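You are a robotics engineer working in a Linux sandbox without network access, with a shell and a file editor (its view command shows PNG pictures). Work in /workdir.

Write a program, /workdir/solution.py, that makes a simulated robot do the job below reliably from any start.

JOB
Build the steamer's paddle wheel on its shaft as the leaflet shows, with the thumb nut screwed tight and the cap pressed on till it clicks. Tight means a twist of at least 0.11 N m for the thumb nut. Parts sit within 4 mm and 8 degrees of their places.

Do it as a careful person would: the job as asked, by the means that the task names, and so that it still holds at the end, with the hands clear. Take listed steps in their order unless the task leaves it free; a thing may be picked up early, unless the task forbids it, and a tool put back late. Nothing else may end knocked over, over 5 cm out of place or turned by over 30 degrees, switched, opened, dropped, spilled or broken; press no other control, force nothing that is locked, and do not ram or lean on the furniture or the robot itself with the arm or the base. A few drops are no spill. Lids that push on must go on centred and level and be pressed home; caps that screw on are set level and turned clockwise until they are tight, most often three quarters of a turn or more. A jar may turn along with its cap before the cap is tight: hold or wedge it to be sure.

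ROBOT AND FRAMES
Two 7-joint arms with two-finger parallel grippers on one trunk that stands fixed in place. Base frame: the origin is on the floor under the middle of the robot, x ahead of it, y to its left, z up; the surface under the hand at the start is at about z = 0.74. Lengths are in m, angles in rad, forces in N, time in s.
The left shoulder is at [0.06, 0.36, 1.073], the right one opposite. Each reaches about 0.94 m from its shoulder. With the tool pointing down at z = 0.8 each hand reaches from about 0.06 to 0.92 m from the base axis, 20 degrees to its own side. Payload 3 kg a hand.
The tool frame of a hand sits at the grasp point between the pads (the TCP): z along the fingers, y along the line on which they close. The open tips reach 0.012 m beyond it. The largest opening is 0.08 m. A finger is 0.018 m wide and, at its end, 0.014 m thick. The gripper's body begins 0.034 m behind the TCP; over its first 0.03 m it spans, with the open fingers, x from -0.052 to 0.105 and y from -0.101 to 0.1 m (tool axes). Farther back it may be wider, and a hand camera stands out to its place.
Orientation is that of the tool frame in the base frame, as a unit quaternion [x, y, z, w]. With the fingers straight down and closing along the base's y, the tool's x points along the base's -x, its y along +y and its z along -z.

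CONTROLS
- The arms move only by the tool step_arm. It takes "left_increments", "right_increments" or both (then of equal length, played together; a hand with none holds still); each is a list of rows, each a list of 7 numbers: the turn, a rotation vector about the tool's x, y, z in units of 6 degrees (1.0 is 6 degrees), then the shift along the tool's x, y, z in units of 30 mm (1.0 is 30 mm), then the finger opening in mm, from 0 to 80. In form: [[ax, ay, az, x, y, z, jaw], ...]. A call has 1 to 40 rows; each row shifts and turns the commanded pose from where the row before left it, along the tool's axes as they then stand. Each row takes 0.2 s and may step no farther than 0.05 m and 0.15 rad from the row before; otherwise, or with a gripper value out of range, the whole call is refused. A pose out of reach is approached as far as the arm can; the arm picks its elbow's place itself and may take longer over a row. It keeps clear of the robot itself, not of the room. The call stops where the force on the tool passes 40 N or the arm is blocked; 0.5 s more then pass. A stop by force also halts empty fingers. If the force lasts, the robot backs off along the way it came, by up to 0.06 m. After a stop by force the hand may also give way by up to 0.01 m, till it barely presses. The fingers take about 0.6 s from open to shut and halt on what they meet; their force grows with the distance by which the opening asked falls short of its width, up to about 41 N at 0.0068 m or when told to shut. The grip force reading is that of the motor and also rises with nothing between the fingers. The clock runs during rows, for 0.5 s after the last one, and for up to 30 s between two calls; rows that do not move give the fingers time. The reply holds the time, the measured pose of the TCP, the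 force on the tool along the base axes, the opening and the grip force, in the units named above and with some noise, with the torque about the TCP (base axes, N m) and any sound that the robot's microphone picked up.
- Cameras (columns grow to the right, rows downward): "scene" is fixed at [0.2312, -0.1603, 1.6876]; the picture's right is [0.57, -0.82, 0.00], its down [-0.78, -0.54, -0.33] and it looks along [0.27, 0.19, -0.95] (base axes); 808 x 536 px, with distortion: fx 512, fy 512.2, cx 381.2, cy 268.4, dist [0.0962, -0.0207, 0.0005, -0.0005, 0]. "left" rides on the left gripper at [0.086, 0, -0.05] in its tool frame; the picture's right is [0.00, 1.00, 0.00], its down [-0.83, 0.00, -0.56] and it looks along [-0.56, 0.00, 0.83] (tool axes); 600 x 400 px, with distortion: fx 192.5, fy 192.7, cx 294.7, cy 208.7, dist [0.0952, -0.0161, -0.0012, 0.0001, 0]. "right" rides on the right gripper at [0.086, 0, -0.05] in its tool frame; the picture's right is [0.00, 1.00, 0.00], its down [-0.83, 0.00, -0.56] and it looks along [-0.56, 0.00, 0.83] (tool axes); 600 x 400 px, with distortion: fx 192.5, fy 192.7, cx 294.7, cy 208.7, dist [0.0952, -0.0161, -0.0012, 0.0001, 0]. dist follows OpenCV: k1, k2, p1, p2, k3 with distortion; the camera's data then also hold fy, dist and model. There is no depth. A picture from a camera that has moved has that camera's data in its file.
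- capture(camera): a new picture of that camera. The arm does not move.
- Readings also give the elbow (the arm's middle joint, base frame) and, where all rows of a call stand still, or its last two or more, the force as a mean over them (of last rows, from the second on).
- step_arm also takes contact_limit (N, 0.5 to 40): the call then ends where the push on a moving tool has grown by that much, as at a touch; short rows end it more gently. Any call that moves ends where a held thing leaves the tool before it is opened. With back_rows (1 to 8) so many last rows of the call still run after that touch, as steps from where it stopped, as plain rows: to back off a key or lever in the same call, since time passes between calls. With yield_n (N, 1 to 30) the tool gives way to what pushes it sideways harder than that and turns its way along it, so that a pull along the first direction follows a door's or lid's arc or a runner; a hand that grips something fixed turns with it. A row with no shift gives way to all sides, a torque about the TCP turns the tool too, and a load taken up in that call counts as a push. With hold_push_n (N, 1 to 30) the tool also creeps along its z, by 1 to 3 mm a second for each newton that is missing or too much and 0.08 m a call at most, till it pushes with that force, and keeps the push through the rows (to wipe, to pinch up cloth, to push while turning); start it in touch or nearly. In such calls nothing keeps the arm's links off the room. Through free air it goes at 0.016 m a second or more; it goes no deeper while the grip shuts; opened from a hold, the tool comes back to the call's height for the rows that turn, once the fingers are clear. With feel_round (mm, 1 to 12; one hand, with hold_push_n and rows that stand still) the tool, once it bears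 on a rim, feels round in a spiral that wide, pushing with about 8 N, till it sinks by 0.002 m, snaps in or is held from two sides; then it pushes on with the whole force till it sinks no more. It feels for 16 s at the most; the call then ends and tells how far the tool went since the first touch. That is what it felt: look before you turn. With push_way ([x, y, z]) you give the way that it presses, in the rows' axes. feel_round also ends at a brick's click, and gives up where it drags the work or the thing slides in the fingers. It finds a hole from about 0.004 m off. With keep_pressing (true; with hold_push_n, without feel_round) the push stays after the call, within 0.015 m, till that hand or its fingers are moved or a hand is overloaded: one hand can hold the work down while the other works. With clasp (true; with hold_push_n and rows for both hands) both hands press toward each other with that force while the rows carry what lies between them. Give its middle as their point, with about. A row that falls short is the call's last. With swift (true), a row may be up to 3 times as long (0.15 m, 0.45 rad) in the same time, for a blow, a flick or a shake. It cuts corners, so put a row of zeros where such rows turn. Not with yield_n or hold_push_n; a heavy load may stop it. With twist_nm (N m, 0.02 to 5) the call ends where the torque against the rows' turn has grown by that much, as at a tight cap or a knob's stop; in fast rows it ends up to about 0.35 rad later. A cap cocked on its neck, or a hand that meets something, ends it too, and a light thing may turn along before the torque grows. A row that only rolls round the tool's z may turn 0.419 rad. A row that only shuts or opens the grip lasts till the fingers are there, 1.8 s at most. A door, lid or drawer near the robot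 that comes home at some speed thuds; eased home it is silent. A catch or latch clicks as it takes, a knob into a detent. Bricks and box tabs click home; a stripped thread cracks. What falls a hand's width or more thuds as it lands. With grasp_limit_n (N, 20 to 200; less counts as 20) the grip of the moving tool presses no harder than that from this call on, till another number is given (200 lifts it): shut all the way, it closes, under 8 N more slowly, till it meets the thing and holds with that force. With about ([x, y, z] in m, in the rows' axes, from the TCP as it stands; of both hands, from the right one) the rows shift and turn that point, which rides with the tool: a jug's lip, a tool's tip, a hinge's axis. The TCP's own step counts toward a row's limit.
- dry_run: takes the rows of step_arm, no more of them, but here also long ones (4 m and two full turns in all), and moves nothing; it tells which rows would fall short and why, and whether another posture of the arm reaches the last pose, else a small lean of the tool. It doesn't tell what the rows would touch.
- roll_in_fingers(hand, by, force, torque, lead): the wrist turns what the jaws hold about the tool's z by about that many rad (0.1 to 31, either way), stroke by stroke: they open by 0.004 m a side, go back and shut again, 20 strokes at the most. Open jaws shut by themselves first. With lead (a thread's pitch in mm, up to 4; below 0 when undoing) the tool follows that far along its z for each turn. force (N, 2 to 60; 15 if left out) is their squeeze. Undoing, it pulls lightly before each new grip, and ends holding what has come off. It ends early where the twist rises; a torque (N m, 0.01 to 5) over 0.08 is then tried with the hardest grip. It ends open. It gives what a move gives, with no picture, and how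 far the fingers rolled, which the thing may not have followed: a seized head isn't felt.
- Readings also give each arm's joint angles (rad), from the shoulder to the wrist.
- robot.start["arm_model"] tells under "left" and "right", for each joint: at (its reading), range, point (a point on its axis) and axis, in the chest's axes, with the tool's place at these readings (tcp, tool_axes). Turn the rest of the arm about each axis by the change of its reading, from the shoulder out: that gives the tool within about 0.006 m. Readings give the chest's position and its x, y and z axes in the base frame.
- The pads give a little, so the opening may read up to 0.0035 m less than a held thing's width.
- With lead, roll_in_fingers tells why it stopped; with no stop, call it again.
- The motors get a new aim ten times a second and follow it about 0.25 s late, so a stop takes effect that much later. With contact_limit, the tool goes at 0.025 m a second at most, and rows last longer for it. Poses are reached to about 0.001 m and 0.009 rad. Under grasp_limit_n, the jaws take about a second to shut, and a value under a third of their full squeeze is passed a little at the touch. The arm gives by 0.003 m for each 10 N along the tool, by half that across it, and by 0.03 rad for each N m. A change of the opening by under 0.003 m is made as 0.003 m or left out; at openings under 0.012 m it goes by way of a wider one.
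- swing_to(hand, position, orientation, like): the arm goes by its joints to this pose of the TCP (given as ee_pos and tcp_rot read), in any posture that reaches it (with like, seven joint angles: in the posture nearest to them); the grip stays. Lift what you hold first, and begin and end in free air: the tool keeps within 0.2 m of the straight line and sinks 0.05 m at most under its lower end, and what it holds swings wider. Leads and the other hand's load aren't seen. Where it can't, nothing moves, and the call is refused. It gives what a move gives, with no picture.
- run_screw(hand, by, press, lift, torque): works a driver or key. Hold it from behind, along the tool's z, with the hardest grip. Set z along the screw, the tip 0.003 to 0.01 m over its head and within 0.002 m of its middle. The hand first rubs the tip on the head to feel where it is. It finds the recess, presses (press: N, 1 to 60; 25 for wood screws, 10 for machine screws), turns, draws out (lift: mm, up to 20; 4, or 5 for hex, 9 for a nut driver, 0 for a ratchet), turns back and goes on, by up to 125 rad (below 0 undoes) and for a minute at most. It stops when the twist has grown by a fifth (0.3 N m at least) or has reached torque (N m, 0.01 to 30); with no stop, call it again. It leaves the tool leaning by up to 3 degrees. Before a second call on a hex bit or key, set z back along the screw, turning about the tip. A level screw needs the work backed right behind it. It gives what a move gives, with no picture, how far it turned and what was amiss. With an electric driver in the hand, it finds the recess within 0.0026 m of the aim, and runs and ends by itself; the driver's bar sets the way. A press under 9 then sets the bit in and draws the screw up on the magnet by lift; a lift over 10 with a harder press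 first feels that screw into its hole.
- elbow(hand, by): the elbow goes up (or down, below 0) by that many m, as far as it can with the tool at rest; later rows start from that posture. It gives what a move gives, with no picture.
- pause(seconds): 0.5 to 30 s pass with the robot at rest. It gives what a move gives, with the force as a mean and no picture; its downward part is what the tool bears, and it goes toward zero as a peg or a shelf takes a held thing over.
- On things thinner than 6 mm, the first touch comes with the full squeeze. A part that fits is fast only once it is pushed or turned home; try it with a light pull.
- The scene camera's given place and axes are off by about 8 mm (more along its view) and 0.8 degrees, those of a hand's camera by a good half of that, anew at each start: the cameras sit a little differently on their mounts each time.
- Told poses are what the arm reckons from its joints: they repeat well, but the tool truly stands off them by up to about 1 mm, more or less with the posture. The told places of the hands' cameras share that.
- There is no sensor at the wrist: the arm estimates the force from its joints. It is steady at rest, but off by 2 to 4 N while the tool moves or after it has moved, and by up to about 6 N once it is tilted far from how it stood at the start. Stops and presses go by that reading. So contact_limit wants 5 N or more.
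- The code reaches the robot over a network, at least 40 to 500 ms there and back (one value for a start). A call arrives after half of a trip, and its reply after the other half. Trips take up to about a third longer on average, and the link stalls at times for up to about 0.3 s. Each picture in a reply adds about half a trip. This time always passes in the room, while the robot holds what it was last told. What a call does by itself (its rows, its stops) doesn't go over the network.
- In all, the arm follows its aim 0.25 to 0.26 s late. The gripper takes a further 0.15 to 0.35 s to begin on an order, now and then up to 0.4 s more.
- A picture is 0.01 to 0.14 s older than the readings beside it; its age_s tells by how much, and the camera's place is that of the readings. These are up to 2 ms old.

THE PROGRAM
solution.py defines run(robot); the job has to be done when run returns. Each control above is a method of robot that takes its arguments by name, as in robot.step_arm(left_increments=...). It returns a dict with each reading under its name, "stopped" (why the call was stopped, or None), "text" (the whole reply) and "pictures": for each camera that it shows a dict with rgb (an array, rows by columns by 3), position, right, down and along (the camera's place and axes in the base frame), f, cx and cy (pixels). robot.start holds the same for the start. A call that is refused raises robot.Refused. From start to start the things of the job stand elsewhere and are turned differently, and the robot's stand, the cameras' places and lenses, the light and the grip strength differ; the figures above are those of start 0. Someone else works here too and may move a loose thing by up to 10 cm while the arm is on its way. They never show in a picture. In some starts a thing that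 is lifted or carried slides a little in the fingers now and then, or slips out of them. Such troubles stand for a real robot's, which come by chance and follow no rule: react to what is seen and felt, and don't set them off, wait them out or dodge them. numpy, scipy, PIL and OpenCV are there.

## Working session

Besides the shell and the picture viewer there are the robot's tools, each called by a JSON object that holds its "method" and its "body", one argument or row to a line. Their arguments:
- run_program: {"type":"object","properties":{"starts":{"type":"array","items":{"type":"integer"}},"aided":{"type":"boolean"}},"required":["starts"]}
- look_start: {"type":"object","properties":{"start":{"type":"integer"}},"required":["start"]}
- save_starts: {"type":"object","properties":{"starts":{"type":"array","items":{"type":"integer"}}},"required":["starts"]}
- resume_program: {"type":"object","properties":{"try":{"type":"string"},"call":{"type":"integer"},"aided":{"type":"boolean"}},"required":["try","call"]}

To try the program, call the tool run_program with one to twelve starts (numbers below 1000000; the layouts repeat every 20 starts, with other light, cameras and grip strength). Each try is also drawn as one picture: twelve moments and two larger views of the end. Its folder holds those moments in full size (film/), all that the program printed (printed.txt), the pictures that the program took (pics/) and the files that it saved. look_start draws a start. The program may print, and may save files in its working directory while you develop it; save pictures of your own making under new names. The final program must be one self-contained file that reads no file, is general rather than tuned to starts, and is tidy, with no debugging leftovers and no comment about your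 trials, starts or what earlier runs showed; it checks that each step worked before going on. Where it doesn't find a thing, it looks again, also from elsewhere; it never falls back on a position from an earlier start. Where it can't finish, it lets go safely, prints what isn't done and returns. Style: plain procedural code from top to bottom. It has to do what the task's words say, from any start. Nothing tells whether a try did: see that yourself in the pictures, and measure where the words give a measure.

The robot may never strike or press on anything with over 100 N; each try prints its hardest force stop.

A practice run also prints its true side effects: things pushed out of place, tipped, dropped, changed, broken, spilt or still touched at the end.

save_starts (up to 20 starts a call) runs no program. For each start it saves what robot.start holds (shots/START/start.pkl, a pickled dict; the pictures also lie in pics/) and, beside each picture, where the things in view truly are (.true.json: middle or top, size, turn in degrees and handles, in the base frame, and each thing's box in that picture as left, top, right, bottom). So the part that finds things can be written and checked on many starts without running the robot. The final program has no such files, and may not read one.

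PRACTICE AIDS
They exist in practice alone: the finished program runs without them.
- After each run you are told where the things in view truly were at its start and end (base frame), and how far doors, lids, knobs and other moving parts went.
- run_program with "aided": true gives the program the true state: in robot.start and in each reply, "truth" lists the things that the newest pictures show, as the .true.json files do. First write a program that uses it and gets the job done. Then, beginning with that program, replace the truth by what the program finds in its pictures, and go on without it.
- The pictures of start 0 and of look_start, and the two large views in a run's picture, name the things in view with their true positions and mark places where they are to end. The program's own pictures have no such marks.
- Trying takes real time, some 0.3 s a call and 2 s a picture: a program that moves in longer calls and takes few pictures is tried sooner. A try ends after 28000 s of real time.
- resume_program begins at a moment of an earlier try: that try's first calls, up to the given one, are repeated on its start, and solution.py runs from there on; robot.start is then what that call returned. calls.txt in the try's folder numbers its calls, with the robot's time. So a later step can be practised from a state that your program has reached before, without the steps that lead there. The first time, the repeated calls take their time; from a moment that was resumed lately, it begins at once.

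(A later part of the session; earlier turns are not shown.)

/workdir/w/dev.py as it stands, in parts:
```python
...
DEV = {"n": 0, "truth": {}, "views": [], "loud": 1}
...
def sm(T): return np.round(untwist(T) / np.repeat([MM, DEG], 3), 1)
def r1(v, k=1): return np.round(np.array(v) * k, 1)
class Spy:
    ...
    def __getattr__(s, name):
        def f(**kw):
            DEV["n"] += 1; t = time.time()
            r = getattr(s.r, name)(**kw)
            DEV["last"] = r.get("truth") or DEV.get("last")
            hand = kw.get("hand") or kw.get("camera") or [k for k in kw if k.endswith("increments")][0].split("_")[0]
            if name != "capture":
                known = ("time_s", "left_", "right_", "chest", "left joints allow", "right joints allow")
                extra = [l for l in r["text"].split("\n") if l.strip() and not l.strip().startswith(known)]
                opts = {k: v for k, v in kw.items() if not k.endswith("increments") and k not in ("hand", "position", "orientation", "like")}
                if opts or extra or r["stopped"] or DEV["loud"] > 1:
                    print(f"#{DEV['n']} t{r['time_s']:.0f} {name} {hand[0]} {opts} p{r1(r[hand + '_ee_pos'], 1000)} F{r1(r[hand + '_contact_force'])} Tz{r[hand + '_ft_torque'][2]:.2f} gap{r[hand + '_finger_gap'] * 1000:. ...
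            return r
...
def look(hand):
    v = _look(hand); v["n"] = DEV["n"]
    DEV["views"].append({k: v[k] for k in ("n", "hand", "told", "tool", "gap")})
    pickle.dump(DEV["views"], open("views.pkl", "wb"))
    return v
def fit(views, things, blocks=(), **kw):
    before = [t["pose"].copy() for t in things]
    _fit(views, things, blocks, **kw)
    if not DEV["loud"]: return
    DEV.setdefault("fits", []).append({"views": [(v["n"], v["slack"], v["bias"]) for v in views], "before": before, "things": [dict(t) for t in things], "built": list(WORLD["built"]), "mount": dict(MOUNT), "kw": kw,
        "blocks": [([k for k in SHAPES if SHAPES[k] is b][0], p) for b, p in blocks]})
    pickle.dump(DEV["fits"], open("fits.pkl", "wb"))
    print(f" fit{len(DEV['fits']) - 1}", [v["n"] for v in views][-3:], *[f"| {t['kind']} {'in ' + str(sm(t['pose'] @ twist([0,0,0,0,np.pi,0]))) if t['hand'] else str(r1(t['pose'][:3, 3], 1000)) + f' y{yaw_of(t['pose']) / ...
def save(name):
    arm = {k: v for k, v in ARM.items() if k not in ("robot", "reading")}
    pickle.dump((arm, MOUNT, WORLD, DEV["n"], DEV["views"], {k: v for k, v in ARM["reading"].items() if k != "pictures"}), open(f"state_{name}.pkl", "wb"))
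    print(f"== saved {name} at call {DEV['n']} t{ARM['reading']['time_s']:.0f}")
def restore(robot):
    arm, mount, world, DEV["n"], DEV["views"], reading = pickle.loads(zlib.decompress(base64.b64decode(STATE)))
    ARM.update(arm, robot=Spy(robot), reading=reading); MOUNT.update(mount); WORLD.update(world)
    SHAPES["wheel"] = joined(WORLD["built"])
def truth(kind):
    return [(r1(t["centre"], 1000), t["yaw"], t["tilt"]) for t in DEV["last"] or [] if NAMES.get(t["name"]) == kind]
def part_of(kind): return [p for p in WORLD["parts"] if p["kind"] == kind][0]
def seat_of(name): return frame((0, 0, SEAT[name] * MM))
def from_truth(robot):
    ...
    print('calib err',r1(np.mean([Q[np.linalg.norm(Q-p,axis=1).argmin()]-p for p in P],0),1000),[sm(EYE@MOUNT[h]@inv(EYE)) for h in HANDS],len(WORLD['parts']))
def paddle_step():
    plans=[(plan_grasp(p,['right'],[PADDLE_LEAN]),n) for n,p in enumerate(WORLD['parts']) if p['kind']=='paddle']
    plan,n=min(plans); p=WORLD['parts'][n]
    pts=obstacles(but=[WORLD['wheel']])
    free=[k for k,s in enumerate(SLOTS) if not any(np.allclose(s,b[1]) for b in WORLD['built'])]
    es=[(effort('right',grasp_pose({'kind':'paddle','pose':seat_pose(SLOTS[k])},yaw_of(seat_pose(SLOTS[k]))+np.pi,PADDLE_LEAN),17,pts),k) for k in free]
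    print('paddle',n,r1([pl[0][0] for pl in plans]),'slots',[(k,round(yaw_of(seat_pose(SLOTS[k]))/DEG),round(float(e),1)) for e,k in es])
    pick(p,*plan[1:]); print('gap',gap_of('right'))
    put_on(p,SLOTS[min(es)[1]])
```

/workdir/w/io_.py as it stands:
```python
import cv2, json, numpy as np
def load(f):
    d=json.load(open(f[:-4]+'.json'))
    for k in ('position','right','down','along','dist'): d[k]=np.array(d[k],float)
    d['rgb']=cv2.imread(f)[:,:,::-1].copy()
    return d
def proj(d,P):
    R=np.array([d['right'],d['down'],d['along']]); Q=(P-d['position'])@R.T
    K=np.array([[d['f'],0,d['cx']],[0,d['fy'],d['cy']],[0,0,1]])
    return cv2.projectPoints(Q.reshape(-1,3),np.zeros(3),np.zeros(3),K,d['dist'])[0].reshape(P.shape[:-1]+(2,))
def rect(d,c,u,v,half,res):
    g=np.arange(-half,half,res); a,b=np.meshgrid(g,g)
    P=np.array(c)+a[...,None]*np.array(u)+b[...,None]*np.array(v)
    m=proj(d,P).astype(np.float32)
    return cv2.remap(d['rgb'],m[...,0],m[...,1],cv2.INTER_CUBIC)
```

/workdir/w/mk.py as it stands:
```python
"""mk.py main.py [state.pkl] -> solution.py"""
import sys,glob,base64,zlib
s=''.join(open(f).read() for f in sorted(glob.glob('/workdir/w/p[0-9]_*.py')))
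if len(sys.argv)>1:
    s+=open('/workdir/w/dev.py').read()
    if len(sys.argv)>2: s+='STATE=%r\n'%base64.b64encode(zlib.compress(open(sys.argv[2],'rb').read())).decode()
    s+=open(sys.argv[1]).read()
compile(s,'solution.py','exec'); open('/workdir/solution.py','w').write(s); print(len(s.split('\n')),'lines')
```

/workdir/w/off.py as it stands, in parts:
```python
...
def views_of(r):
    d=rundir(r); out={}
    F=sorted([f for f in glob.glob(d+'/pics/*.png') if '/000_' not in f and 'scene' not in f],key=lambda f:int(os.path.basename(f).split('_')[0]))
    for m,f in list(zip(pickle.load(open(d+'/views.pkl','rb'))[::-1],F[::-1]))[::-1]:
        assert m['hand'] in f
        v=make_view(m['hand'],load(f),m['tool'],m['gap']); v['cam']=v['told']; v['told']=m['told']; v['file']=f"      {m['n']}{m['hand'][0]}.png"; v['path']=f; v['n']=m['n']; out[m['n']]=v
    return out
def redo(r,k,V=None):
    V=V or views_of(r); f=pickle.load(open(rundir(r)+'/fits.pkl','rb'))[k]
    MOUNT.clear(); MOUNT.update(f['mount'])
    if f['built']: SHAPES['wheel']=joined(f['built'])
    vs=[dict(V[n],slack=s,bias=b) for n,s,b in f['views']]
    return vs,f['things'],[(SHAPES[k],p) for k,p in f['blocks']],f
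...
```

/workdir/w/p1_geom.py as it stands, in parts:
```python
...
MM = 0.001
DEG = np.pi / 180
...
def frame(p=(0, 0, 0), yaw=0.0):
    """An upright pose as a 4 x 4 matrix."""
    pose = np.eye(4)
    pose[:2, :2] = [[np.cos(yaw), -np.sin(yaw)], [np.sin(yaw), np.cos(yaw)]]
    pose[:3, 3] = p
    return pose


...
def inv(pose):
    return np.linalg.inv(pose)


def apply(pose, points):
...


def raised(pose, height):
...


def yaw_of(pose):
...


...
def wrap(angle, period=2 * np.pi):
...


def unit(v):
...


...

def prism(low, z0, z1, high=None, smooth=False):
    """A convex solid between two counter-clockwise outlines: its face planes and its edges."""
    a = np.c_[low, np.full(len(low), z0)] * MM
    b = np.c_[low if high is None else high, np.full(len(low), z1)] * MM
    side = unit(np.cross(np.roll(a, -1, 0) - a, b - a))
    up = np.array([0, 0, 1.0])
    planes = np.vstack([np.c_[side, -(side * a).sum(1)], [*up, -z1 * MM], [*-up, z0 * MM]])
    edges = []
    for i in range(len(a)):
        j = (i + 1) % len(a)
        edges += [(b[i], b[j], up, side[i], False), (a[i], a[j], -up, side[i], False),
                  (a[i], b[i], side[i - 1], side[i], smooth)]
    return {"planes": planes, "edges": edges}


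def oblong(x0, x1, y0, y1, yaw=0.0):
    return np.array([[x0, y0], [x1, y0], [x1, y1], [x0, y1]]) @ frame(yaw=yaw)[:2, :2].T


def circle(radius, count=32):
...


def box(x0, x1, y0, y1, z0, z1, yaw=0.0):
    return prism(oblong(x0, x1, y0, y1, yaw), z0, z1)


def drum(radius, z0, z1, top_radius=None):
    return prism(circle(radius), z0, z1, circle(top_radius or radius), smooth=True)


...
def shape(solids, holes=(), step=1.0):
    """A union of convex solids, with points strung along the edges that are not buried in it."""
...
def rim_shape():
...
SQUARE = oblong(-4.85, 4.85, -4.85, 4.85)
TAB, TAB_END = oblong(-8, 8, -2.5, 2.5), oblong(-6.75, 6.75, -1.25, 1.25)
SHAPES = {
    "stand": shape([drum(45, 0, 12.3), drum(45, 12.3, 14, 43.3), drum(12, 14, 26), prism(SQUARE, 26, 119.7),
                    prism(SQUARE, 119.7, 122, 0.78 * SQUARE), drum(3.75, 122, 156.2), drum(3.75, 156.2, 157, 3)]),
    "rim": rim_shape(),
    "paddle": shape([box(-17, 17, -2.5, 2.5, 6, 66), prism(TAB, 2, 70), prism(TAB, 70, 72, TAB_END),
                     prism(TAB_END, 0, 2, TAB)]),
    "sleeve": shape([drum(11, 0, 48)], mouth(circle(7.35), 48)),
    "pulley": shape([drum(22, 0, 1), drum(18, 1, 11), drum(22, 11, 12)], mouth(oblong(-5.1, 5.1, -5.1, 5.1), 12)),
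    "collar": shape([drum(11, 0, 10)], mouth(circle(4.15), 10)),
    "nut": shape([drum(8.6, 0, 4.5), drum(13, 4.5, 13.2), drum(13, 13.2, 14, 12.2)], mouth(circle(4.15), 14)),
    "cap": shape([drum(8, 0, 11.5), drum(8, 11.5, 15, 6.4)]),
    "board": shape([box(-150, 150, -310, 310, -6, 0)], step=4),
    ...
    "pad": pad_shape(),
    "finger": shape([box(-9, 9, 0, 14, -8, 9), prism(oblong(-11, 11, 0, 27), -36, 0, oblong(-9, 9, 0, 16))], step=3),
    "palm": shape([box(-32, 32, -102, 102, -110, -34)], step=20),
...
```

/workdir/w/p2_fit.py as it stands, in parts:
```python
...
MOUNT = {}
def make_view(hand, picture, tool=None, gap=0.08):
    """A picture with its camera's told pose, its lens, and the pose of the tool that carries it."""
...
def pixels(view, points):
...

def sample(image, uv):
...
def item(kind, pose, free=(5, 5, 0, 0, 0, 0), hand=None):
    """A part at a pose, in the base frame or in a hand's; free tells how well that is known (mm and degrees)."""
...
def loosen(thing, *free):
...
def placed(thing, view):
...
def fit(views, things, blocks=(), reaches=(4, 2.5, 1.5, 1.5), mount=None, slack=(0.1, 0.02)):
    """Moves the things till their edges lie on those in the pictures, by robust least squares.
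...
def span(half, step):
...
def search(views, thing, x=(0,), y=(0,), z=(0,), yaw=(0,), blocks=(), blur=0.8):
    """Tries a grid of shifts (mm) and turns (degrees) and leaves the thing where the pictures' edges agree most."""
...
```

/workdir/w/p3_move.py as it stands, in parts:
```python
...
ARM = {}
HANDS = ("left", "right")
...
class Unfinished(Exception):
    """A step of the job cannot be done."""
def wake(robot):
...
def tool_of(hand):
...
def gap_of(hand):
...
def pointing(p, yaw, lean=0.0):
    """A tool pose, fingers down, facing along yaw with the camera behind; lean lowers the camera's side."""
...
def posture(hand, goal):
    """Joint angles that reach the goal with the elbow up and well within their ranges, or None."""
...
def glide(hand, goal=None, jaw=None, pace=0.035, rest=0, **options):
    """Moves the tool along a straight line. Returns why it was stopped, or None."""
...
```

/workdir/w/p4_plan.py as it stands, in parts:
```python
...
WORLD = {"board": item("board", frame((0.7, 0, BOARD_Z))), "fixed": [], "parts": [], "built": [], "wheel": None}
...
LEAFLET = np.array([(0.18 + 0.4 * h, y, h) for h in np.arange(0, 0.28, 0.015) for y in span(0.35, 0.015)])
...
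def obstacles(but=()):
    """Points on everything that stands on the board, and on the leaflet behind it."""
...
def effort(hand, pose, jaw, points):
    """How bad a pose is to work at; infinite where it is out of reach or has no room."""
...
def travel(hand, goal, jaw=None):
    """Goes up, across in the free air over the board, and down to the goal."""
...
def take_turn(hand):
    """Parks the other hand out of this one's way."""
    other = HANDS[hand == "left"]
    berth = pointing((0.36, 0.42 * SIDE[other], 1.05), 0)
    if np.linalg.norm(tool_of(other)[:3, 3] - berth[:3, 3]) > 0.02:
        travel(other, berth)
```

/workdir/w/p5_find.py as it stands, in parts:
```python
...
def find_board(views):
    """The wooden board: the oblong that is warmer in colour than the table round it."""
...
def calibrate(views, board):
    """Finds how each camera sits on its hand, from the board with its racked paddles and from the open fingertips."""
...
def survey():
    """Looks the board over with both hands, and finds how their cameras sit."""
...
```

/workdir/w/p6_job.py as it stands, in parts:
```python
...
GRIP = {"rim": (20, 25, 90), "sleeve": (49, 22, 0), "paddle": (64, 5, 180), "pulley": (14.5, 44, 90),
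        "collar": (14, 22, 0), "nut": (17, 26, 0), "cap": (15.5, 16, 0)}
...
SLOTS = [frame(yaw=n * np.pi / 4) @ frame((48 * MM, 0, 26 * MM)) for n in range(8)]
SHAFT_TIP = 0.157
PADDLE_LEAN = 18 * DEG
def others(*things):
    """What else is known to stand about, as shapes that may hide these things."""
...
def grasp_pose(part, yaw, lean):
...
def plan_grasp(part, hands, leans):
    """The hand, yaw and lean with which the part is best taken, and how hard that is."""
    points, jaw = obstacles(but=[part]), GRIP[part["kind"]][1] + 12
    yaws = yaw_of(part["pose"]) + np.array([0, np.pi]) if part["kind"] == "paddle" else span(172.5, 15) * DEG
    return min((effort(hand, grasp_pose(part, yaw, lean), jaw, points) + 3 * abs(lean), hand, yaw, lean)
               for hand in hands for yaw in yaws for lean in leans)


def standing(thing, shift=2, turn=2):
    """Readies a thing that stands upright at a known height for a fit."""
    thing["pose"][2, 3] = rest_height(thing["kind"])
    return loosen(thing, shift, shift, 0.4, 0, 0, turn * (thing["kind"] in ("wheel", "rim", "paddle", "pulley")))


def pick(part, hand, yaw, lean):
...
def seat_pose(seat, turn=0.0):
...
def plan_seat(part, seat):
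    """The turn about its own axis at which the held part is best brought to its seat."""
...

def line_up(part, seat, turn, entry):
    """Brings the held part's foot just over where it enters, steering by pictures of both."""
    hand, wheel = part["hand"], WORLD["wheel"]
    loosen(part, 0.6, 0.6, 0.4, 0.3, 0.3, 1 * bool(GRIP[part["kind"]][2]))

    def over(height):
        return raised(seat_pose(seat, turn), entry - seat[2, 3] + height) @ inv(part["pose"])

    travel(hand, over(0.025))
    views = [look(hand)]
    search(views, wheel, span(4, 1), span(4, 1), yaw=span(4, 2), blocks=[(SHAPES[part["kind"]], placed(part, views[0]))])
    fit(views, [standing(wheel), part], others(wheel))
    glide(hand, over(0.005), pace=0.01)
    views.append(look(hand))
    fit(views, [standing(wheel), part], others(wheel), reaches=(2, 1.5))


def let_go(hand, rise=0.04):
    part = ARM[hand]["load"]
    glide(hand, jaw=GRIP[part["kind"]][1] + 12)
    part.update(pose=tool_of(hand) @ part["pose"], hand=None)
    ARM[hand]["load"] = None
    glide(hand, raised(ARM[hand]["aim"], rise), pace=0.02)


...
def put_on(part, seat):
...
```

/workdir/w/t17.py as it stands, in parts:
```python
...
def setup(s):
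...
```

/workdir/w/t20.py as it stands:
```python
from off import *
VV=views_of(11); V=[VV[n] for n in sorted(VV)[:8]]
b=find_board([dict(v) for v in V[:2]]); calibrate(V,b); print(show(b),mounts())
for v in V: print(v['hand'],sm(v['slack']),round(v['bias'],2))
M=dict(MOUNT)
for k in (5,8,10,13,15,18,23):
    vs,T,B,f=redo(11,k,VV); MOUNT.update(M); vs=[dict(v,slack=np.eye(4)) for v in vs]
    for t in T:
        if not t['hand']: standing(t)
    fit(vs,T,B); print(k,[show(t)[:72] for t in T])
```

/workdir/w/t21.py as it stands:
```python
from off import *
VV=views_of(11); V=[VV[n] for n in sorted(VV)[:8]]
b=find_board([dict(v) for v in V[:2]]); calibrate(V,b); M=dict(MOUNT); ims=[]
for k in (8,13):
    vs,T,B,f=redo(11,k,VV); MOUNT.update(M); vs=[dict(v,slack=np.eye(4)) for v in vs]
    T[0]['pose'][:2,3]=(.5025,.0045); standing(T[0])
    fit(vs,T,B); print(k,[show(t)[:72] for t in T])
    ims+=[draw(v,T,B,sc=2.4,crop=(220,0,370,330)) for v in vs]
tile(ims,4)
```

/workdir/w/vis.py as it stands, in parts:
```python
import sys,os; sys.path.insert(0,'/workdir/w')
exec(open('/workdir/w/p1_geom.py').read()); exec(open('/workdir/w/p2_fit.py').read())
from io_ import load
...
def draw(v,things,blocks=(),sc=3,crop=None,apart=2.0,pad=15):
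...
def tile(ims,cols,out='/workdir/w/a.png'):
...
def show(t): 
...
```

View /workdir/w/a.png

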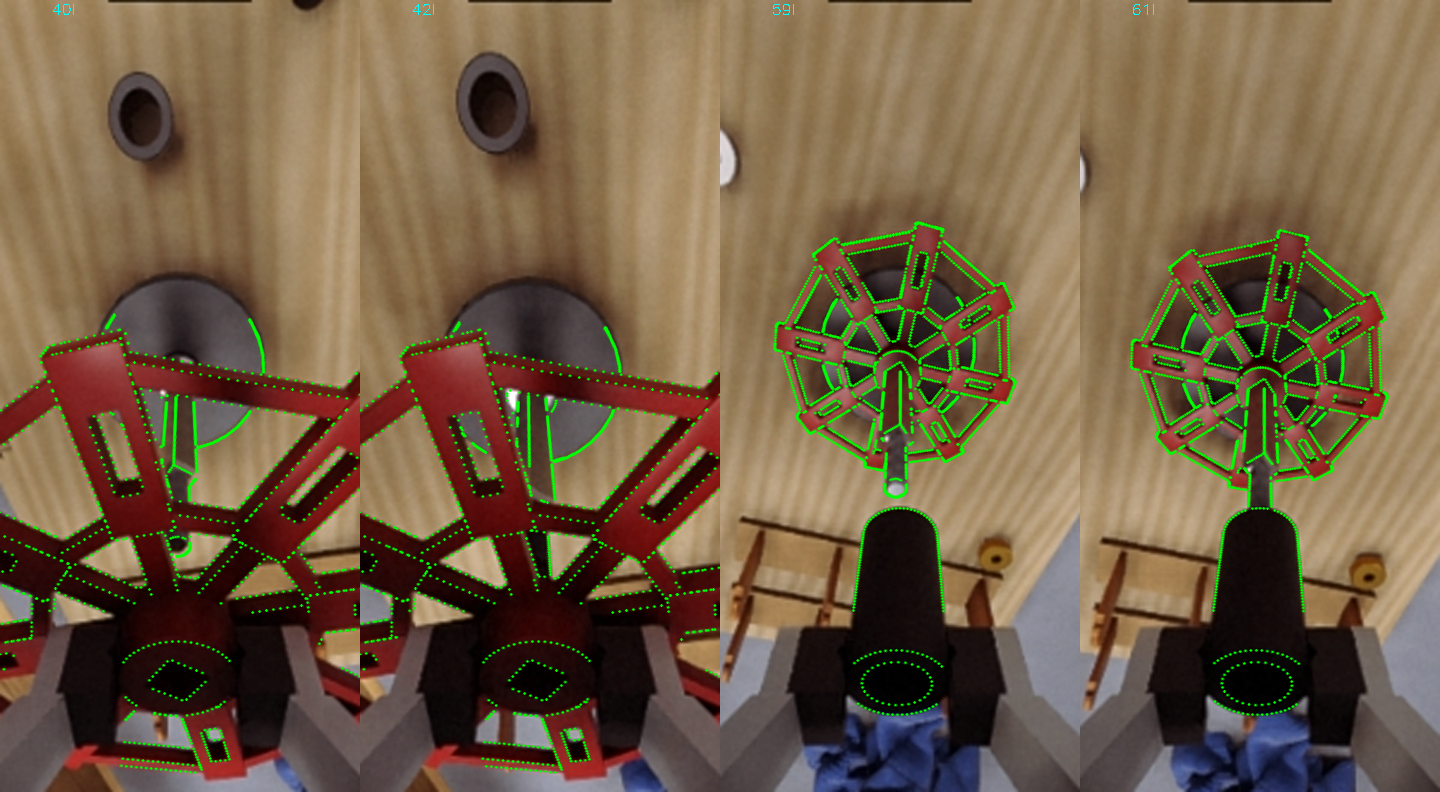

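```bash
cd /workdir; python3 - <<'E'
s=open('w/p1_geom.py').read()
a=s.index('def prism('); b=s.index('def oblong(')
s=s[:a]+'''def loft(*levels, smooth=False):
    """A convex solid through counter-clockwise outlines, each at its height: its face planes and its edges."""
    rings = [np.c_[outline, np.full(len(outline), z)] * MM for outline, z in levels]
    sides = [unit(np.cross(np.roll(a, -1, 0) - a, b - a)) for a, b in zip(rings, rings[1:])]
    up = np.tile([0, 0, 1.0], (len(rings[0]), 1))
    faces = [-up] + sides + [up]
    planes = [np.c_[side, -(side * ring).sum(1)] for side, ring in zip(sides, rings)]
    edges = []
    for ring, below, above in zip(rings, faces, faces[1:]):
        edges += [(*edge, False) for edge in zip(ring, np.roll(ring, -1, 0), above, below)]
    for a, b, side in zip(rings, rings[1:], sides):
        edges += [(*edge, smooth) for edge in zip(a, b, np.roll(side, 1, 0), side)]
    return {"planes": np.vstack(planes + [[0, 0, 1, -rings[-1][0, 2]], [0, 0, -1, rings[0][0, 2]]]), "edges": edges}


'''+s[b:]
s=s.replace('''    return prism(oblong(x0, x1, y0, y1, yaw), z0, z1)''','''    return loft((oblong(x0, x1, y0, y1, yaw), z0), (oblong(x0, x1, y0, y1, yaw), z1))''')
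s=s.replace('''def drum(radius, z0, z1, top_radius=None):
    return prism(circle(radius), z0, z1, circle(top_radius or radius), smooth=True)''','''def drum(radius, z0, z1, bevel=None):
    """A round solid; bevel gives the radius and height at which a chamfer on top of it ends."""
    levels = [(radius, z0), (radius, z1)] + [bevel] * bool(bevel)
    return loft(*[(circle(r), z) for r, z in levels], smooth=True)''')
a=s.index('SHAPES = {'); b=s.index('    "sleeve"')
s=s[:a]+'''SHAPES = {
    "stand": shape([drum(45, 0, 12.3, (43.3, 14)), drum(12, 14, 26), drum(3.75, 122, 156.2, (3, 157)),
                    loft((SQUARE, 26), (SQUARE, 119.7), (0.78 * SQUARE, 122))]),
    "rim": rim_shape(),
    "paddle": shape([box(-17, 17, -2.5, 2.5, 6, 66), loft((TAB_END, 0), (TAB, 2), (TAB, 70), (TAB_END, 72))]),
'''+s[b:]
s=s.replace('drum(13, 4.5, 13.2), drum(13, 13.2, 14, 12.2)]','drum(13, 4.5, 13.2, (12.2, 14))]')
s=s.replace('[drum(8, 0, 11.5), drum(8, 11.5, 15, 6.4)]','[drum(8, 0, 11.5, (6.4, 15))]')
s=s.replace('prism(oblong(-11, 11, 0, 27), -36, 0, oblong(-9, 9, 0, 16))], step=3)','loft((oblong(-11, 11, 0, 27), -36), (oblong(-9, 9, 0, 16), 0))],\n                    step=3)')
open('w/p1_geom.py','w').write(s)
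E
cd w; cat >> t21.py <<'E'
SHAPES['shaft']=shape([drum(3.75, 122, 156.2, (3, 157)),loft((SQUARE, 100), (SQUARE, 119.7), (0.78 * SQUARE, 122))])
for k in (8,13):
    vs,T,B,f=redo(11,k,VV); MOUNT.update(M); vs=[dict(v,slack=np.eye(4)) for v in vs]
    T[0]['pose'][:2,3]=(.5025,.0045); standing(T[0]); fit(vs,T,B); standing(T[0]); T[0]['kind']='shaft'; fit(vs,T,B); print(k,[show(t) for t in T])
E
python3 t21.py; python3 t20.py | tail -7
```

```text
8 ['wheel [502.6    4.55 749.3 ] yaw -43.82 tilt 0.00 match 0.41 n 523 doubt', 'rim [-0.76  0.08 20.  ] yaw -147.56 tilt 179.83 match 0.84 n 6615 doubt ']
13 ['wheel [502.09   4.81 749.63] yaw -44.82 tilt 0.00 match 0.83 n 3949 doub', 'sleeve [-1.    0.41 49.58] yaw -48.05 tilt 179.36 match 0.72 n 508 doubt']
8 ['shaft [502.62   4.5  749.05] yaw -44.34 tilt 0.00 match 0.74 n 134 doubt [0.23 0.32 0.39 0.   0.   1.68]', 'rim [-0.75  0.08 19.98] yaw -147.57 tilt 179.84 match 0.84 n 6656 doubt [0.02 0.01 0.02 0.03 0.03 0.02]']
13 ['shaft [502.23   4.56 749.04] yaw -44.04 tilt 0.00 match 0.75 n 184 doubt [0.34 0.24 0.39 0.   0.   1.53]', 'sleeve [-0.7   0.42 49.37] yaw -48.05 tilt 179.26 match 0.73 n 508 doubt [0.17 0.2  0.22 0.19 0.2  0.  ]']
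5 ['rim [464.96 250.31 750.  ] yaw -92.92 tilt 0.00 match 0.88 n 3392 doubt ']
8 ['wheel [502.     1.88 749.05] yaw -44.60 tilt 0.00 match 0.73 n 512 doubt', 'rim [-0.75  0.08 19.99] yaw -147.57 tilt 179.83 match 0.84 n 6604 doubt ']
10 ['sleeve [513.71 102.21 748.98] yaw 153.00 tilt 0.00 match 0.95 n 234 doub']
13 ['wheel [502.09   4.81 749.64] yaw -44.81 tilt 0.00 match 0.83 n 3949 doub', 'sleeve [-0.99  0.41 49.58] yaw -48.05 tilt 179.36 match 0.73 n 508 doubt']
15 ['paddle [ 548.36 -243.86  751.15] yaw 87.31 tilt 0.00 match 0.89 n 259 do']
18 ['wheel [502.82   5.36 750.08] yaw -44.92 tilt 0.00 match 0.86 n 5266 doub', 'paddle [20.25  0.03 60.2 ] yaw -0.82 tilt 161.87 match 0.89 n 648 doubt ']
23 ['wheel [502.6    5.79 749.92] yaw -44.60 tilt 0.00 match 0.81 n 4904 doub', 'paddle [19.25  0.06 60.25] yaw -0.72 tilt 161.88 match 0.83 n 657 doubt ']
```

```bash
cd /workdir/w; cat > t22.py <<'E'
from off import *
VV=views_of(11); V=[VV[n] for n in sorted(VV)[:8]]
b=find_board([dict(v) for v in V[:2]]); calibrate(V,b); M=dict(MOUNT); ims=[]
t=item('stand',frame((.5025,.0047,.749),-45*DEG))
for n in (40,14,25):
    e=pixels(VV[n],[.5025,.0047,.755]).astype(int); r=42 if n>30 else 36
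    ims.append(draw(VV[n],[t],sc=460,crop=(e[0]-r,e[1]-r,e[0]+r,e[1]+r),apart=0))
tile(ims,3)
E
python3 t22.py
```

```text
(no output)
```

View /workdir/w/a.png

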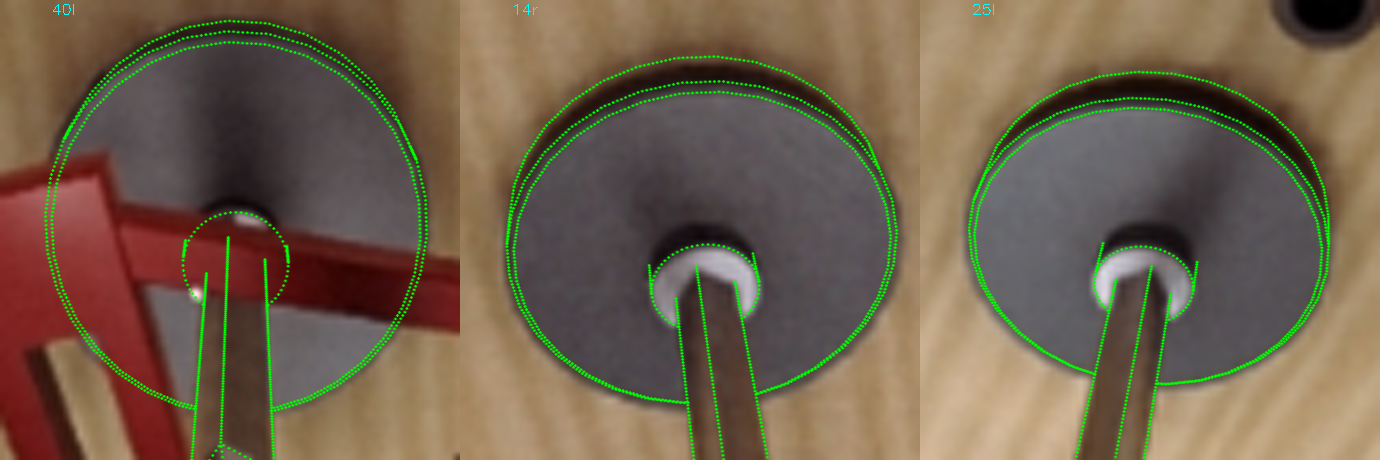

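```bash
cd /workdir; python3 - <<'E'
s=open('w/p1_geom.py').read()
s=s.replace('''    "rim": rim_shape(),''','''    "shaft": shape([drum(3.75, 122, 156.2, (3, 157)), loft((SQUARE, 100), (SQUARE, 119.7), (0.78 * SQUARE, 122))]),
    "rim": rim_shape(),''')
open('w/p1_geom.py','w').write(s)
s=open('w/p6_job.py').read()
s=s.replace('''    yaws = yaw_of(part["pose"]) + np.array([0, np.pi]) if part["kind"] == "paddle" else span(172.5, 15) * DEG
''','''    turns = {"paddle": (0, 180), "rim": np.arange(22.5, 360, 45)}.get(part["kind"], np.arange(0, 360, 15))
    yaws = yaw_of(part["pose"]) + np.array(turns) * DEG
''')
s=s.replace('("wheel", "rim", "paddle", "pulley")','("wheel", "shaft", "rim", "paddle", "pulley")')
a=s.index('def line_up('); b=s.index('def let_go(')
s=s[:a]+'''def sight_wheel(views, held=()):
    blocks = others(WORLD["wheel"]) + [(SHAPES[p["kind"]], placed(p, views[0])) for p in held]
    search(views[:1], WORLD["wheel"], span(4, 1), span(4, 1), yaw=span(4, 2), blocks=blocks)
    fit(views, [standing(WORLD["wheel"]), *held], others(WORLD["wheel"]))


def sight_shaft(views, held=()):
    """Corrects the wheel's place by the top of its shaft."""
    wheel = WORLD["wheel"]
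    shaft = standing(item("shaft", wheel["pose"]))
    blocks = [(SHAPES[kind], wheel["pose"] @ seat) for kind, seat in WORLD["built"][1:]]
    search(views[:1], shaft, span(3, 0.5), span(3, 0.5), blocks=blocks + [(SHAPES[p["kind"]], placed(p, views[0])) for p in held])
    fit(views, [shaft, *held], blocks, reaches=(2.5, 1.5, 1.5))
    wheel["pose"][:3, 3] = shaft["pose"][:3, 3]
    if len(WORLD["built"]) == 1:
        wheel["pose"] = shaft["pose"]


def line_up(part, seat, turn, entry):
    """Brings the held part's foot just over where it enters, steering by pictures of both."""
    hand, wheel = part["hand"], WORLD["wheel"]
    loosen(part, 0.6, 0.2, 0.4, 0.3, 0.3, 1 * bool(GRIP[part["kind"]][2]))

    def over(height):
        return raised(seat_pose(seat, turn), entry - seat[2, 3] + height) @ inv(part["pose"])

    travel(hand, over(0.03))
    views = [look(hand)]
    sight_wheel(views, [part])
    glide(hand, over(0.014), pace=0.01)
    views.append(look(hand))
    if part["kind"] == "paddle":
        fit(views, [standing(wheel), part], others(wheel), reaches=(2, 1.5))
    else:
        sight_shaft(views, [part])
    glide(hand, over(0.004), pace=0.005)


def move_wheel(goal):
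    """Lifts the stand a little by its shaft and sets it down at the goal."""
    wheel, points = WORLD["wheel"], obstacles(but=[WORLD["wheel"]])
    height, width = (0.143, 26) if any(kind == "nut" for kind, _ in WORLD["built"]) else (0.147, 7.5)
    turn = wrap(yaw_of(goal) - yaw_of(wheel["pose"]))

    def grip(yaw, share=0.0):
        return pointing((1 - share) * wheel["pose"][:3, 3] + share * goal[:3, 3] + (0, 0, height), yaw + share * turn)

    def cost(hand, yaw):
        efforts = [effort(hand, grip(yaw, share), 40, points) for share in (0, 0.5, 1)]
        if np.isinf(max(efforts)) or abs(posture(hand, grip(yaw, 1))[6] - posture(hand, grip(yaw))[6]) > abs(turn) + 1:
            return np.inf
        return max(efforts) + (hand != ARM["busy"])

    hard, hand, yaw = min((cost(hand, yaw), hand, yaw) for hand in HANDS for yaw in span(180, 20) * DEG)
    if np.isinf(hard):
        raise Unfinished("the stand cannot be moved")
    take_turn(hand)
    travel(hand, raised(grip(yaw), 0.045), jaw=width + 14)
    views = [look(hand)]
    sight_wheel(views)
    glide(hand, grip(yaw), pace=0.01, contact_limit=8)
    glide(hand, jaw=0)
    in_hand = inv(tool_of(hand)) @ wheel["pose"]
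    for share, pace in ((0, 0.003), (0.5, 0.008), (1, 0.008)):
        glide(hand, raised(grip(yaw, share), 0.007), pace=pace)
        print("   carried", sm(inv(grip(yaw, share)) @ tool_of(hand)), ARM["reading"][hand + "_contact_force"], gap_of(hand))
    glide(hand, grip(yaw, 1), pace=0.002)
    glide(hand, jaw=width + 14)
    wheel["pose"] = frame((tool_of(hand) @ in_hand)[:3, 3], yaw_of(tool_of(hand) @ in_hand))
    glide(hand, raised(ARM[hand]["aim"], 0.045), pace=0.02)
    sight_wheel([look(hand)])


def next_slot():
    """The free slot that the right hand reaches best; the stand is turned if it reaches none well."""
    wheel, points = WORLD["wheel"], obstacles(but=[WORLD["wheel"]])
    free = [n for n, slot in enumerate(SLOTS) if not any(slot is seat or np.allclose(slot, seat) for _, seat in WORLD["built"])]
    paddles = [item("paddle", seat_pose(slot)) for slot in SLOTS]
    efforts = np.array([effort("right", grasp_pose(p, yaw_of(p["pose"]) + np.pi, PADDLE_LEAN), 17, points) for p in paddles])
    easy = efforts < efforts.min() + 1
    print("   slots", r1(efforts), free)
    steps = 0
    if not easy[free].any():
        steps = max(range(-3, 5), key=lambda k: (np.roll(easy, -k)[free].sum(), -abs(k)))
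        move_wheel(wheel["pose"] @ frame(yaw=steps * np.pi / 4))
    return SLOTS[min(free, key=lambda n: efforts[(n + steps) % 8])]


'''+s[b:]
open('w/p6_job.py','w').write(s)
s=open('w/p4_plan.py').read()
s=s.replace('''    other = HANDS[hand == "left"]
''','''    ARM["busy"], other = hand, HANDS[hand == "left"]
''')
open('w/p4_plan.py','w').write(s)
s=open('w/dev.py').read()
s=s[:s.index('def paddle_step')]+'''def paddle_step():
    slot=next_slot()
    plan,n=min((plan_grasp(p,['right'],[PADDLE_LEAN]),n) for n,p in enumerate(WORLD['parts']) if p['kind']=='paddle'); p=WORLD['parts'][n]
    pick(p,*plan[1:]); put_on(p,slot)
'''
s=s.replace('r["stopped"] or "", *extra','(r["stopped"] or "")[:75], *extra')
s=s.replace('''    print(f" fit{len''','''    if DEV["loud"] > 0.5: print(f" fit{len''')
open('w/dev.py','w').write(s)
E
cat > w/m1.py <<'E'

def run(robot):
    wake(Spy(robot)); DEV['loud']=0.5
    views=survey(); from_truth(robot); WORLD['home']=WORLD['wheel']['pose'].copy()
    save('survey')
    for kind in ('rim','sleeve'):
        p=part_of(kind); plan=plan_grasp(p,HANDS[:1],[0])
        pick(p,*plan[1:]); put_on(p,seat_of(kind)); print(truth(kind),truth('stand')); save(kind)
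    for n in range(8):
        paddle_step(); save(f'paddle{n+1}')
    move_wheel(WORLD['home']); save('turned')
    p=part_of('rim'); plan=plan_grasp(p,HANDS[:1],[0]); DEV['loud']=1
    pick(p,*plan[1:]); save('top_held'); put_on(p,seat_of('top rim')); save('top')
E
python3 w/mk.py w/m1.py
```

```text
984 lines
```

{"method": "run_program", "body": {
  "starts": [0],
  "aided": true
}}

```text
start 0: the program ran to its end; ended at 338 s after 276 calls; force stops 0; side effects: none; picture: runs/012_start0/film.png
truly, at the start (base frame, m): wheel shaft stand middle [0.503, 0.006, 0.827], turned -46.0 degrees; wheel rim middle [0.465, 0.251, 0.758], turned -93.0 degrees; wheel rim middle [0.608, 0.236, 0.758], turned -83.0 degrees; spacer sleeve middle [0.514, 0.104, 0.773], turned 153.0 degrees; paddle board middle [0.432, -0.166, 0.787], turned -93.0 degrees; paddle board middle [0.492, -0.169, 0.787], turned -93.0 degrees; paddle board middle [0.552, -0.172, 0.787], turned -93.0 degrees; paddle board middle [0.612, -0.175, 0.787], turned -93.0 degrees; paddle board middle [0.429, -0.238, 0.787], turned -93.0 degrees; paddle board middle [0.489, -0.241, 0.787], turned -93.0 degrees; paddle board middle [0.549, -0.244, 0.787], turned -93.0 degrees; paddle board middle [0.609, -0.247, 0.787], turned -93.0 degrees; belt pulley middle [0.652, 0.051, 0.755], turned 119.0 degrees; thrust collar middle [0.398, 0.072, 0.754], turned -35.0 degrees; thumb nut middle [0.614, -0.131, 0.756], turned -5.0 degrees; shaft cap middle [0.582, 0.128, 0.757], turned -81.0 degrees
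truly, at the end (base frame, m): wheel shaft stand middle [0.503, 0.006, 0.827], turned -45.0 degrees; wheel rim middle [0.504, 0.006, 0.784], turned -135.0 degrees; wheel rim middle [0.503, 0.006, 0.85], turned -135.0 degrees; spacer sleeve middle [0.503, 0.006, 0.817], turned 133.0 degrees; paddle board middle [0.47, 0.04, 0.811], turned 134.0 degrees; paddle board middle [0.503, -0.042, 0.811], turned -90.0 degrees; paddle board middle [0.551, 0.006, 0.811], turned 0.0 degrees; paddle board middle [0.504, 0.054, 0.811], turned 89.0 degrees; paddle board middle [0.455, 0.006, 0.811], turned 179.0 degrees; paddle board middle [0.537, 0.04, 0.811], turned 46.0 degrees; paddle board middle [0.537, -0.028, 0.811], turned -45.0 degrees; paddle board middle [0.469, -0.028, 0.811], turned -136.0 degrees; belt pulley middle [0.652, 0.051, 0.755], turned 119.0 degrees; thrust collar middle [0.398, 0.072, 0.754], turned -35.0 degrees; thumb nut middle [0.614, -0.131, 0.756], turned -5.0 degrees; paddle wheel work board middle [0.522, 0.02, 0.751], turned -93.0 degrees

== saved paddle6 at call 189 t221
   slots [0.1 0.1 0.2 inf inf 0.4 0.8 0.2] [3, 4]
#194 t230 step_arm r {'contact_limit': 8} p[502.8   6.  896.7] F[-0.7  0.2  0.8] Tz0.30 gap21.4 gf0 
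   carried [ 0.1  0.1 -4.  -0.1  0.2 -0.2] [-0.2, 1.2, -10.6] 0.0074
   carried [ 0.1 -0.7 -8.4 -0.  -0.3 -0.2] [0.2, 1.5, -11.7] 0.0074
   carried [ 0.3  0.3 -7.3  0.1  0.  -0.3] [-1.5, -0.4, -9.8] 0.0074
#207 t248 step_arm r {'contact_limit': 8} p[ 611.1 -175.4  814.7] F[0.5 1.5 0.2] Tz0.24 gap17.3 gf0 
#218 t260 step_arm r {'contact_limit': 7} p[551.6   3.1 838.7] F[-1.   1.   0.4] Tz0.40 gap4.5 gf41 
   short by [0.1 0.2 0.1 0.2 0.  0.1]
   on wheel [-0.1 -0.2 -0.2  0.1  0.1 -0.4]
== saved paddle7 at call 221 t263
   slots [0.8 0.2 0.1 0.1 0.2 inf inf 0.4] [4]
#227 t272 step_arm r {'contact_limit': 8} p[ 431.8 -166.2  814.7] F[-0.5 -0.7 -1.4] Tz0.17 gap16.6 gf0 
#238 t285 step_arm r {'contact_limit': 7} p[537.3  37.3 838.5] F[-0.1 -0.7  1.1] Tz0.32 gap4.5 gf41 
   short by [-0.2 -0.1  0.1 -0.1  0.  -0.1]
   on wheel [-0.1 -0.   0.1 -0.   0.2 -1.4]
== saved paddle8 at call 241 t287
#246 t299 step_arm r {'contact_limit': 8} p[503.1   4.8 896.1] F[-1.3  1.5  0. ] Tz0.17 gap21.4 gf0 
   carried [ 0.3 -0.3 -3.6 -0.1  0.1  0.2] [0.5, 0.8, -11.3] 0.0074
   carried [ -0.4  -0.7 -10.5  -0.3   0.    0.2] [-1.5, 0.7, -9.7] 0.0074
   carried [-0.2  0.7 -7.9  0.1  0.2 -0.3] [0.5, 1.3, -9.9] 0.0074
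== saved turned at call 254 t310
 fit59 [260] | rim [608.4 235.  750.2] y-82.9 d[-1.  -0.7  1.2 -0.   0.   0.1] m0.85 n3442
#262 t322 step_arm l {'contact_limit': 8} p[608.9 234.7 770.6] F[ 0.5 -0.4  1.3] Tz-0.08 gap37.1 gf0 
 fit60 [260, 263] | rim [608.6 234.8 750.2] y-82.9 d[ 0.2  0.1  1.2 -0.   0.  -0. ] m0.83 n7097
== saved top_held at call 265 t325
 fit61 [269] | wheel [502.9   6.2 750. ] y-45.5 d[-0.3  0.5  1.   0.   0.   0. ] m0.77 n1334 | rim in [ 0.2  0.  20.5  0.2  0.2 22. ] d[-0.   0.1  1.2 -0.   0.1 -0. ] m0.85 n3471
 fit62 [269, 271] | shaft [502.8   5.5 749.2] y-46.3 d[ 0.9 -1.5  0.2  0.   0.  -0.7] m0.64 n194 | rim in [ 0.2  0.  20.4  0.2  0.3 22. ] d[-0.  0.  0.  0.  0.  0.] m0.85 n7107
#273 t335 step_arm l {'contact_limit': 7} p[503.1   5.2 874.3] F[ 0.  -1.2  0.5] Tz-0.13 gap25.0 gf41 
   short by [-0.   0.5 -0.3  0.   0.1 -0.1]
 fit63 [276] | wheel [502.8   5.7 749.8] y-45.4 d[-0.2  0.2  0.8 -0.   0.   0.1] m0.80 n1055 | rim [502.6   5.7 842.4] y-135.2 d[-0.  -0.3  0.2 -0.2  0.2  0.4] m0.86 n2911
   on wheel [ 0.2 -0.2  0.6 -0.2  0.2  0.3]
== saved top at call 276 t338
```

```bash
cd /workdir; grep -E "short by|on wheel" runs/012_start0/printed.txt | paste - - | cut -c1-150; python3 - <<'E'
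import json,glob,collections
c=collections.Counter()
for s in range(20):
    for t in json.load(open(f'shots/{s}/pics/000_scene.true.json'))['things']: c[t['name']]+=1
print(c)
E
cd w; cat > t23.py <<'E'
from t17 import *
ims=[]
for s in range(20):
    setup(s); b=WORLD['board']['pose']; MOUNT.clear()
    v=make_view('scene',load(f'/workdir/shots/{s}/pics/000_scene.png'))
    X,Y=np.meshgrid(np.arange(.42,.08,-.002),np.arange(.33,-.33,-.002),indexing='ij')
    P=apply(b,np.dstack([X,Y,0*X-.006])); im=np.clip(sample(v['smooth'],pixels(v,P)),0,255).astype(np.uint8)[:,:,::-1].copy()
    for x in (.15,.2,.25): cv2.line(im,(0,int((.42-x)/.002)),(25,int((.42-x)/.002)),(0,255,0),1); cv2.line(im,(305,int((.42-x)/.002)),(330,int((.42-x)/.002)),(0,255,0),1)
    cv2.putText(im,str(s),(3,14),0,.5,(0,255,255),1); ims.append(im)
tile(ims,4)
E
python3 t23.py
```

```text
   short by [-0.   0.3 -0.3  0.2 -0.1 -0.1]	   on wheel [-0.3 -0.4  0.8 -0.2  0.4  1.3]
   short by [-1.2  0.2 -0.9 -0.1 -0.  -0.1]	   on wheel [-0.2  0.4 -1.4 -0.8 -1.2  0. ]
   short by [ 0.3  0.3 -0.1 -0.1 -0.1  0.3]	   on wheel [-0.4 -0.2 -0.1 -0.  -0.1 -0.3]
   short by [-0.2  0.6  0.2 -0.2  0.2 -0.2]	   on wheel [-0.4 -0.1 -0.   0.1  0.3 -0. ]
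   short by [ 0.7 -0.2 -0.5  0.2  0.5 -0. ]	   on wheel [ 0.3  0.3  0.4  0.3  0.5 -0.4]
   short by [-0.1  0.  -0.2  0.  -0.1  0.1]	   on wheel [-0.3 -0.   0.4 -0.3  0.6  0.2]
   short by [-0.1 -0.4 -0.2 -0.1 -0.3  0.4]	   on wheel [ 0.   0.2 -0.1  0.1 -0.1 -0.1]
   short by [-0.   0.3 -0.8 -0.2  0.  -0.1]	   on wheel [ 0.  -0.3 -0.1 -0.3 -0.1  0.7]
   short by [0.1 0.2 0.1 0.2 0.  0.1]	   on wheel [-0.1 -0.2 -0.2  0.1  0.1 -0.4]
   short by [-0.2 -0.1  0.1 -0.1  0.  -0.1]	   on wheel [-0.1 -0.   0.1 -0.   0.2 -1.4]
   short by [-0.   0.5 -0.3  0.   0.1 -0.1]	   on wheel [ 0.2 -0.2  0.6 -0.2  0.2  0.3]
Counter({'paddle board': 160, 'wheel rim': 40, 'wheel shaft stand': 20, 'spacer sleeve': 20, 'belt pulley': 20, 'thrust collar': 20, 'thumb nut': 20, 'shaft cap': 20})
```

View /workdir/w/a.png

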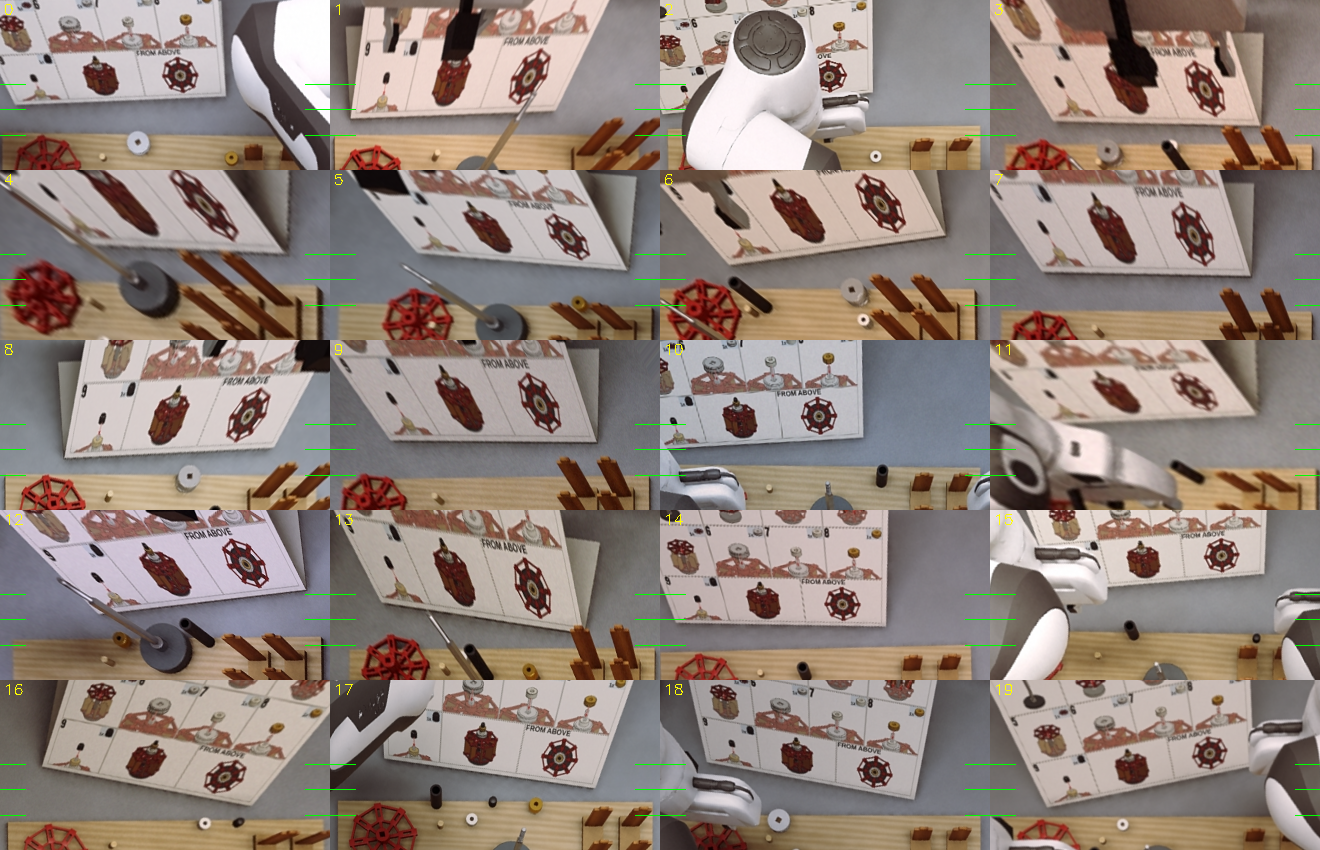

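```bash
cd /workdir; cat > w/m3.py <<'E'

def run(robot):
    restore(robot); LEAFLET[:,0]+=0.04
    for kind in ('pulley','collar'):
        p=part_of(kind); plan=plan_grasp(p,HANDS,[0]); print(plan)
        pick(p,*plan[1:]); print(gap_of(plan[1])); put_on(p,seat_of(kind)); print(truth(kind)); save(kind)
    p=part_of('nut'); plan=plan_grasp(p,HANDS,[0]); print(plan); hand=plan[1]
    pick(p,*plan[1:]); print(gap_of(plan[1])); seat=seat_of('nut')
    turn = plan_seat(p, seat)[1]
    line_up(p, seat, turn, SHAFT_TIP); save('nut_over')
    glide(hand, seat_pose(seat, turn) @ inv(p["pose"]), pace=0.003, contact_limit=7)
    print('foot',sm(inv(WORLD['wheel']['pose'])@tool_of(hand)@p['pose'])); look(hand); print(truth('nut')); save('nut_touch')
E
python3 w/mk.py w/m3.py runs/012_start0/state_top.pkl
```

```text
984 lines
```

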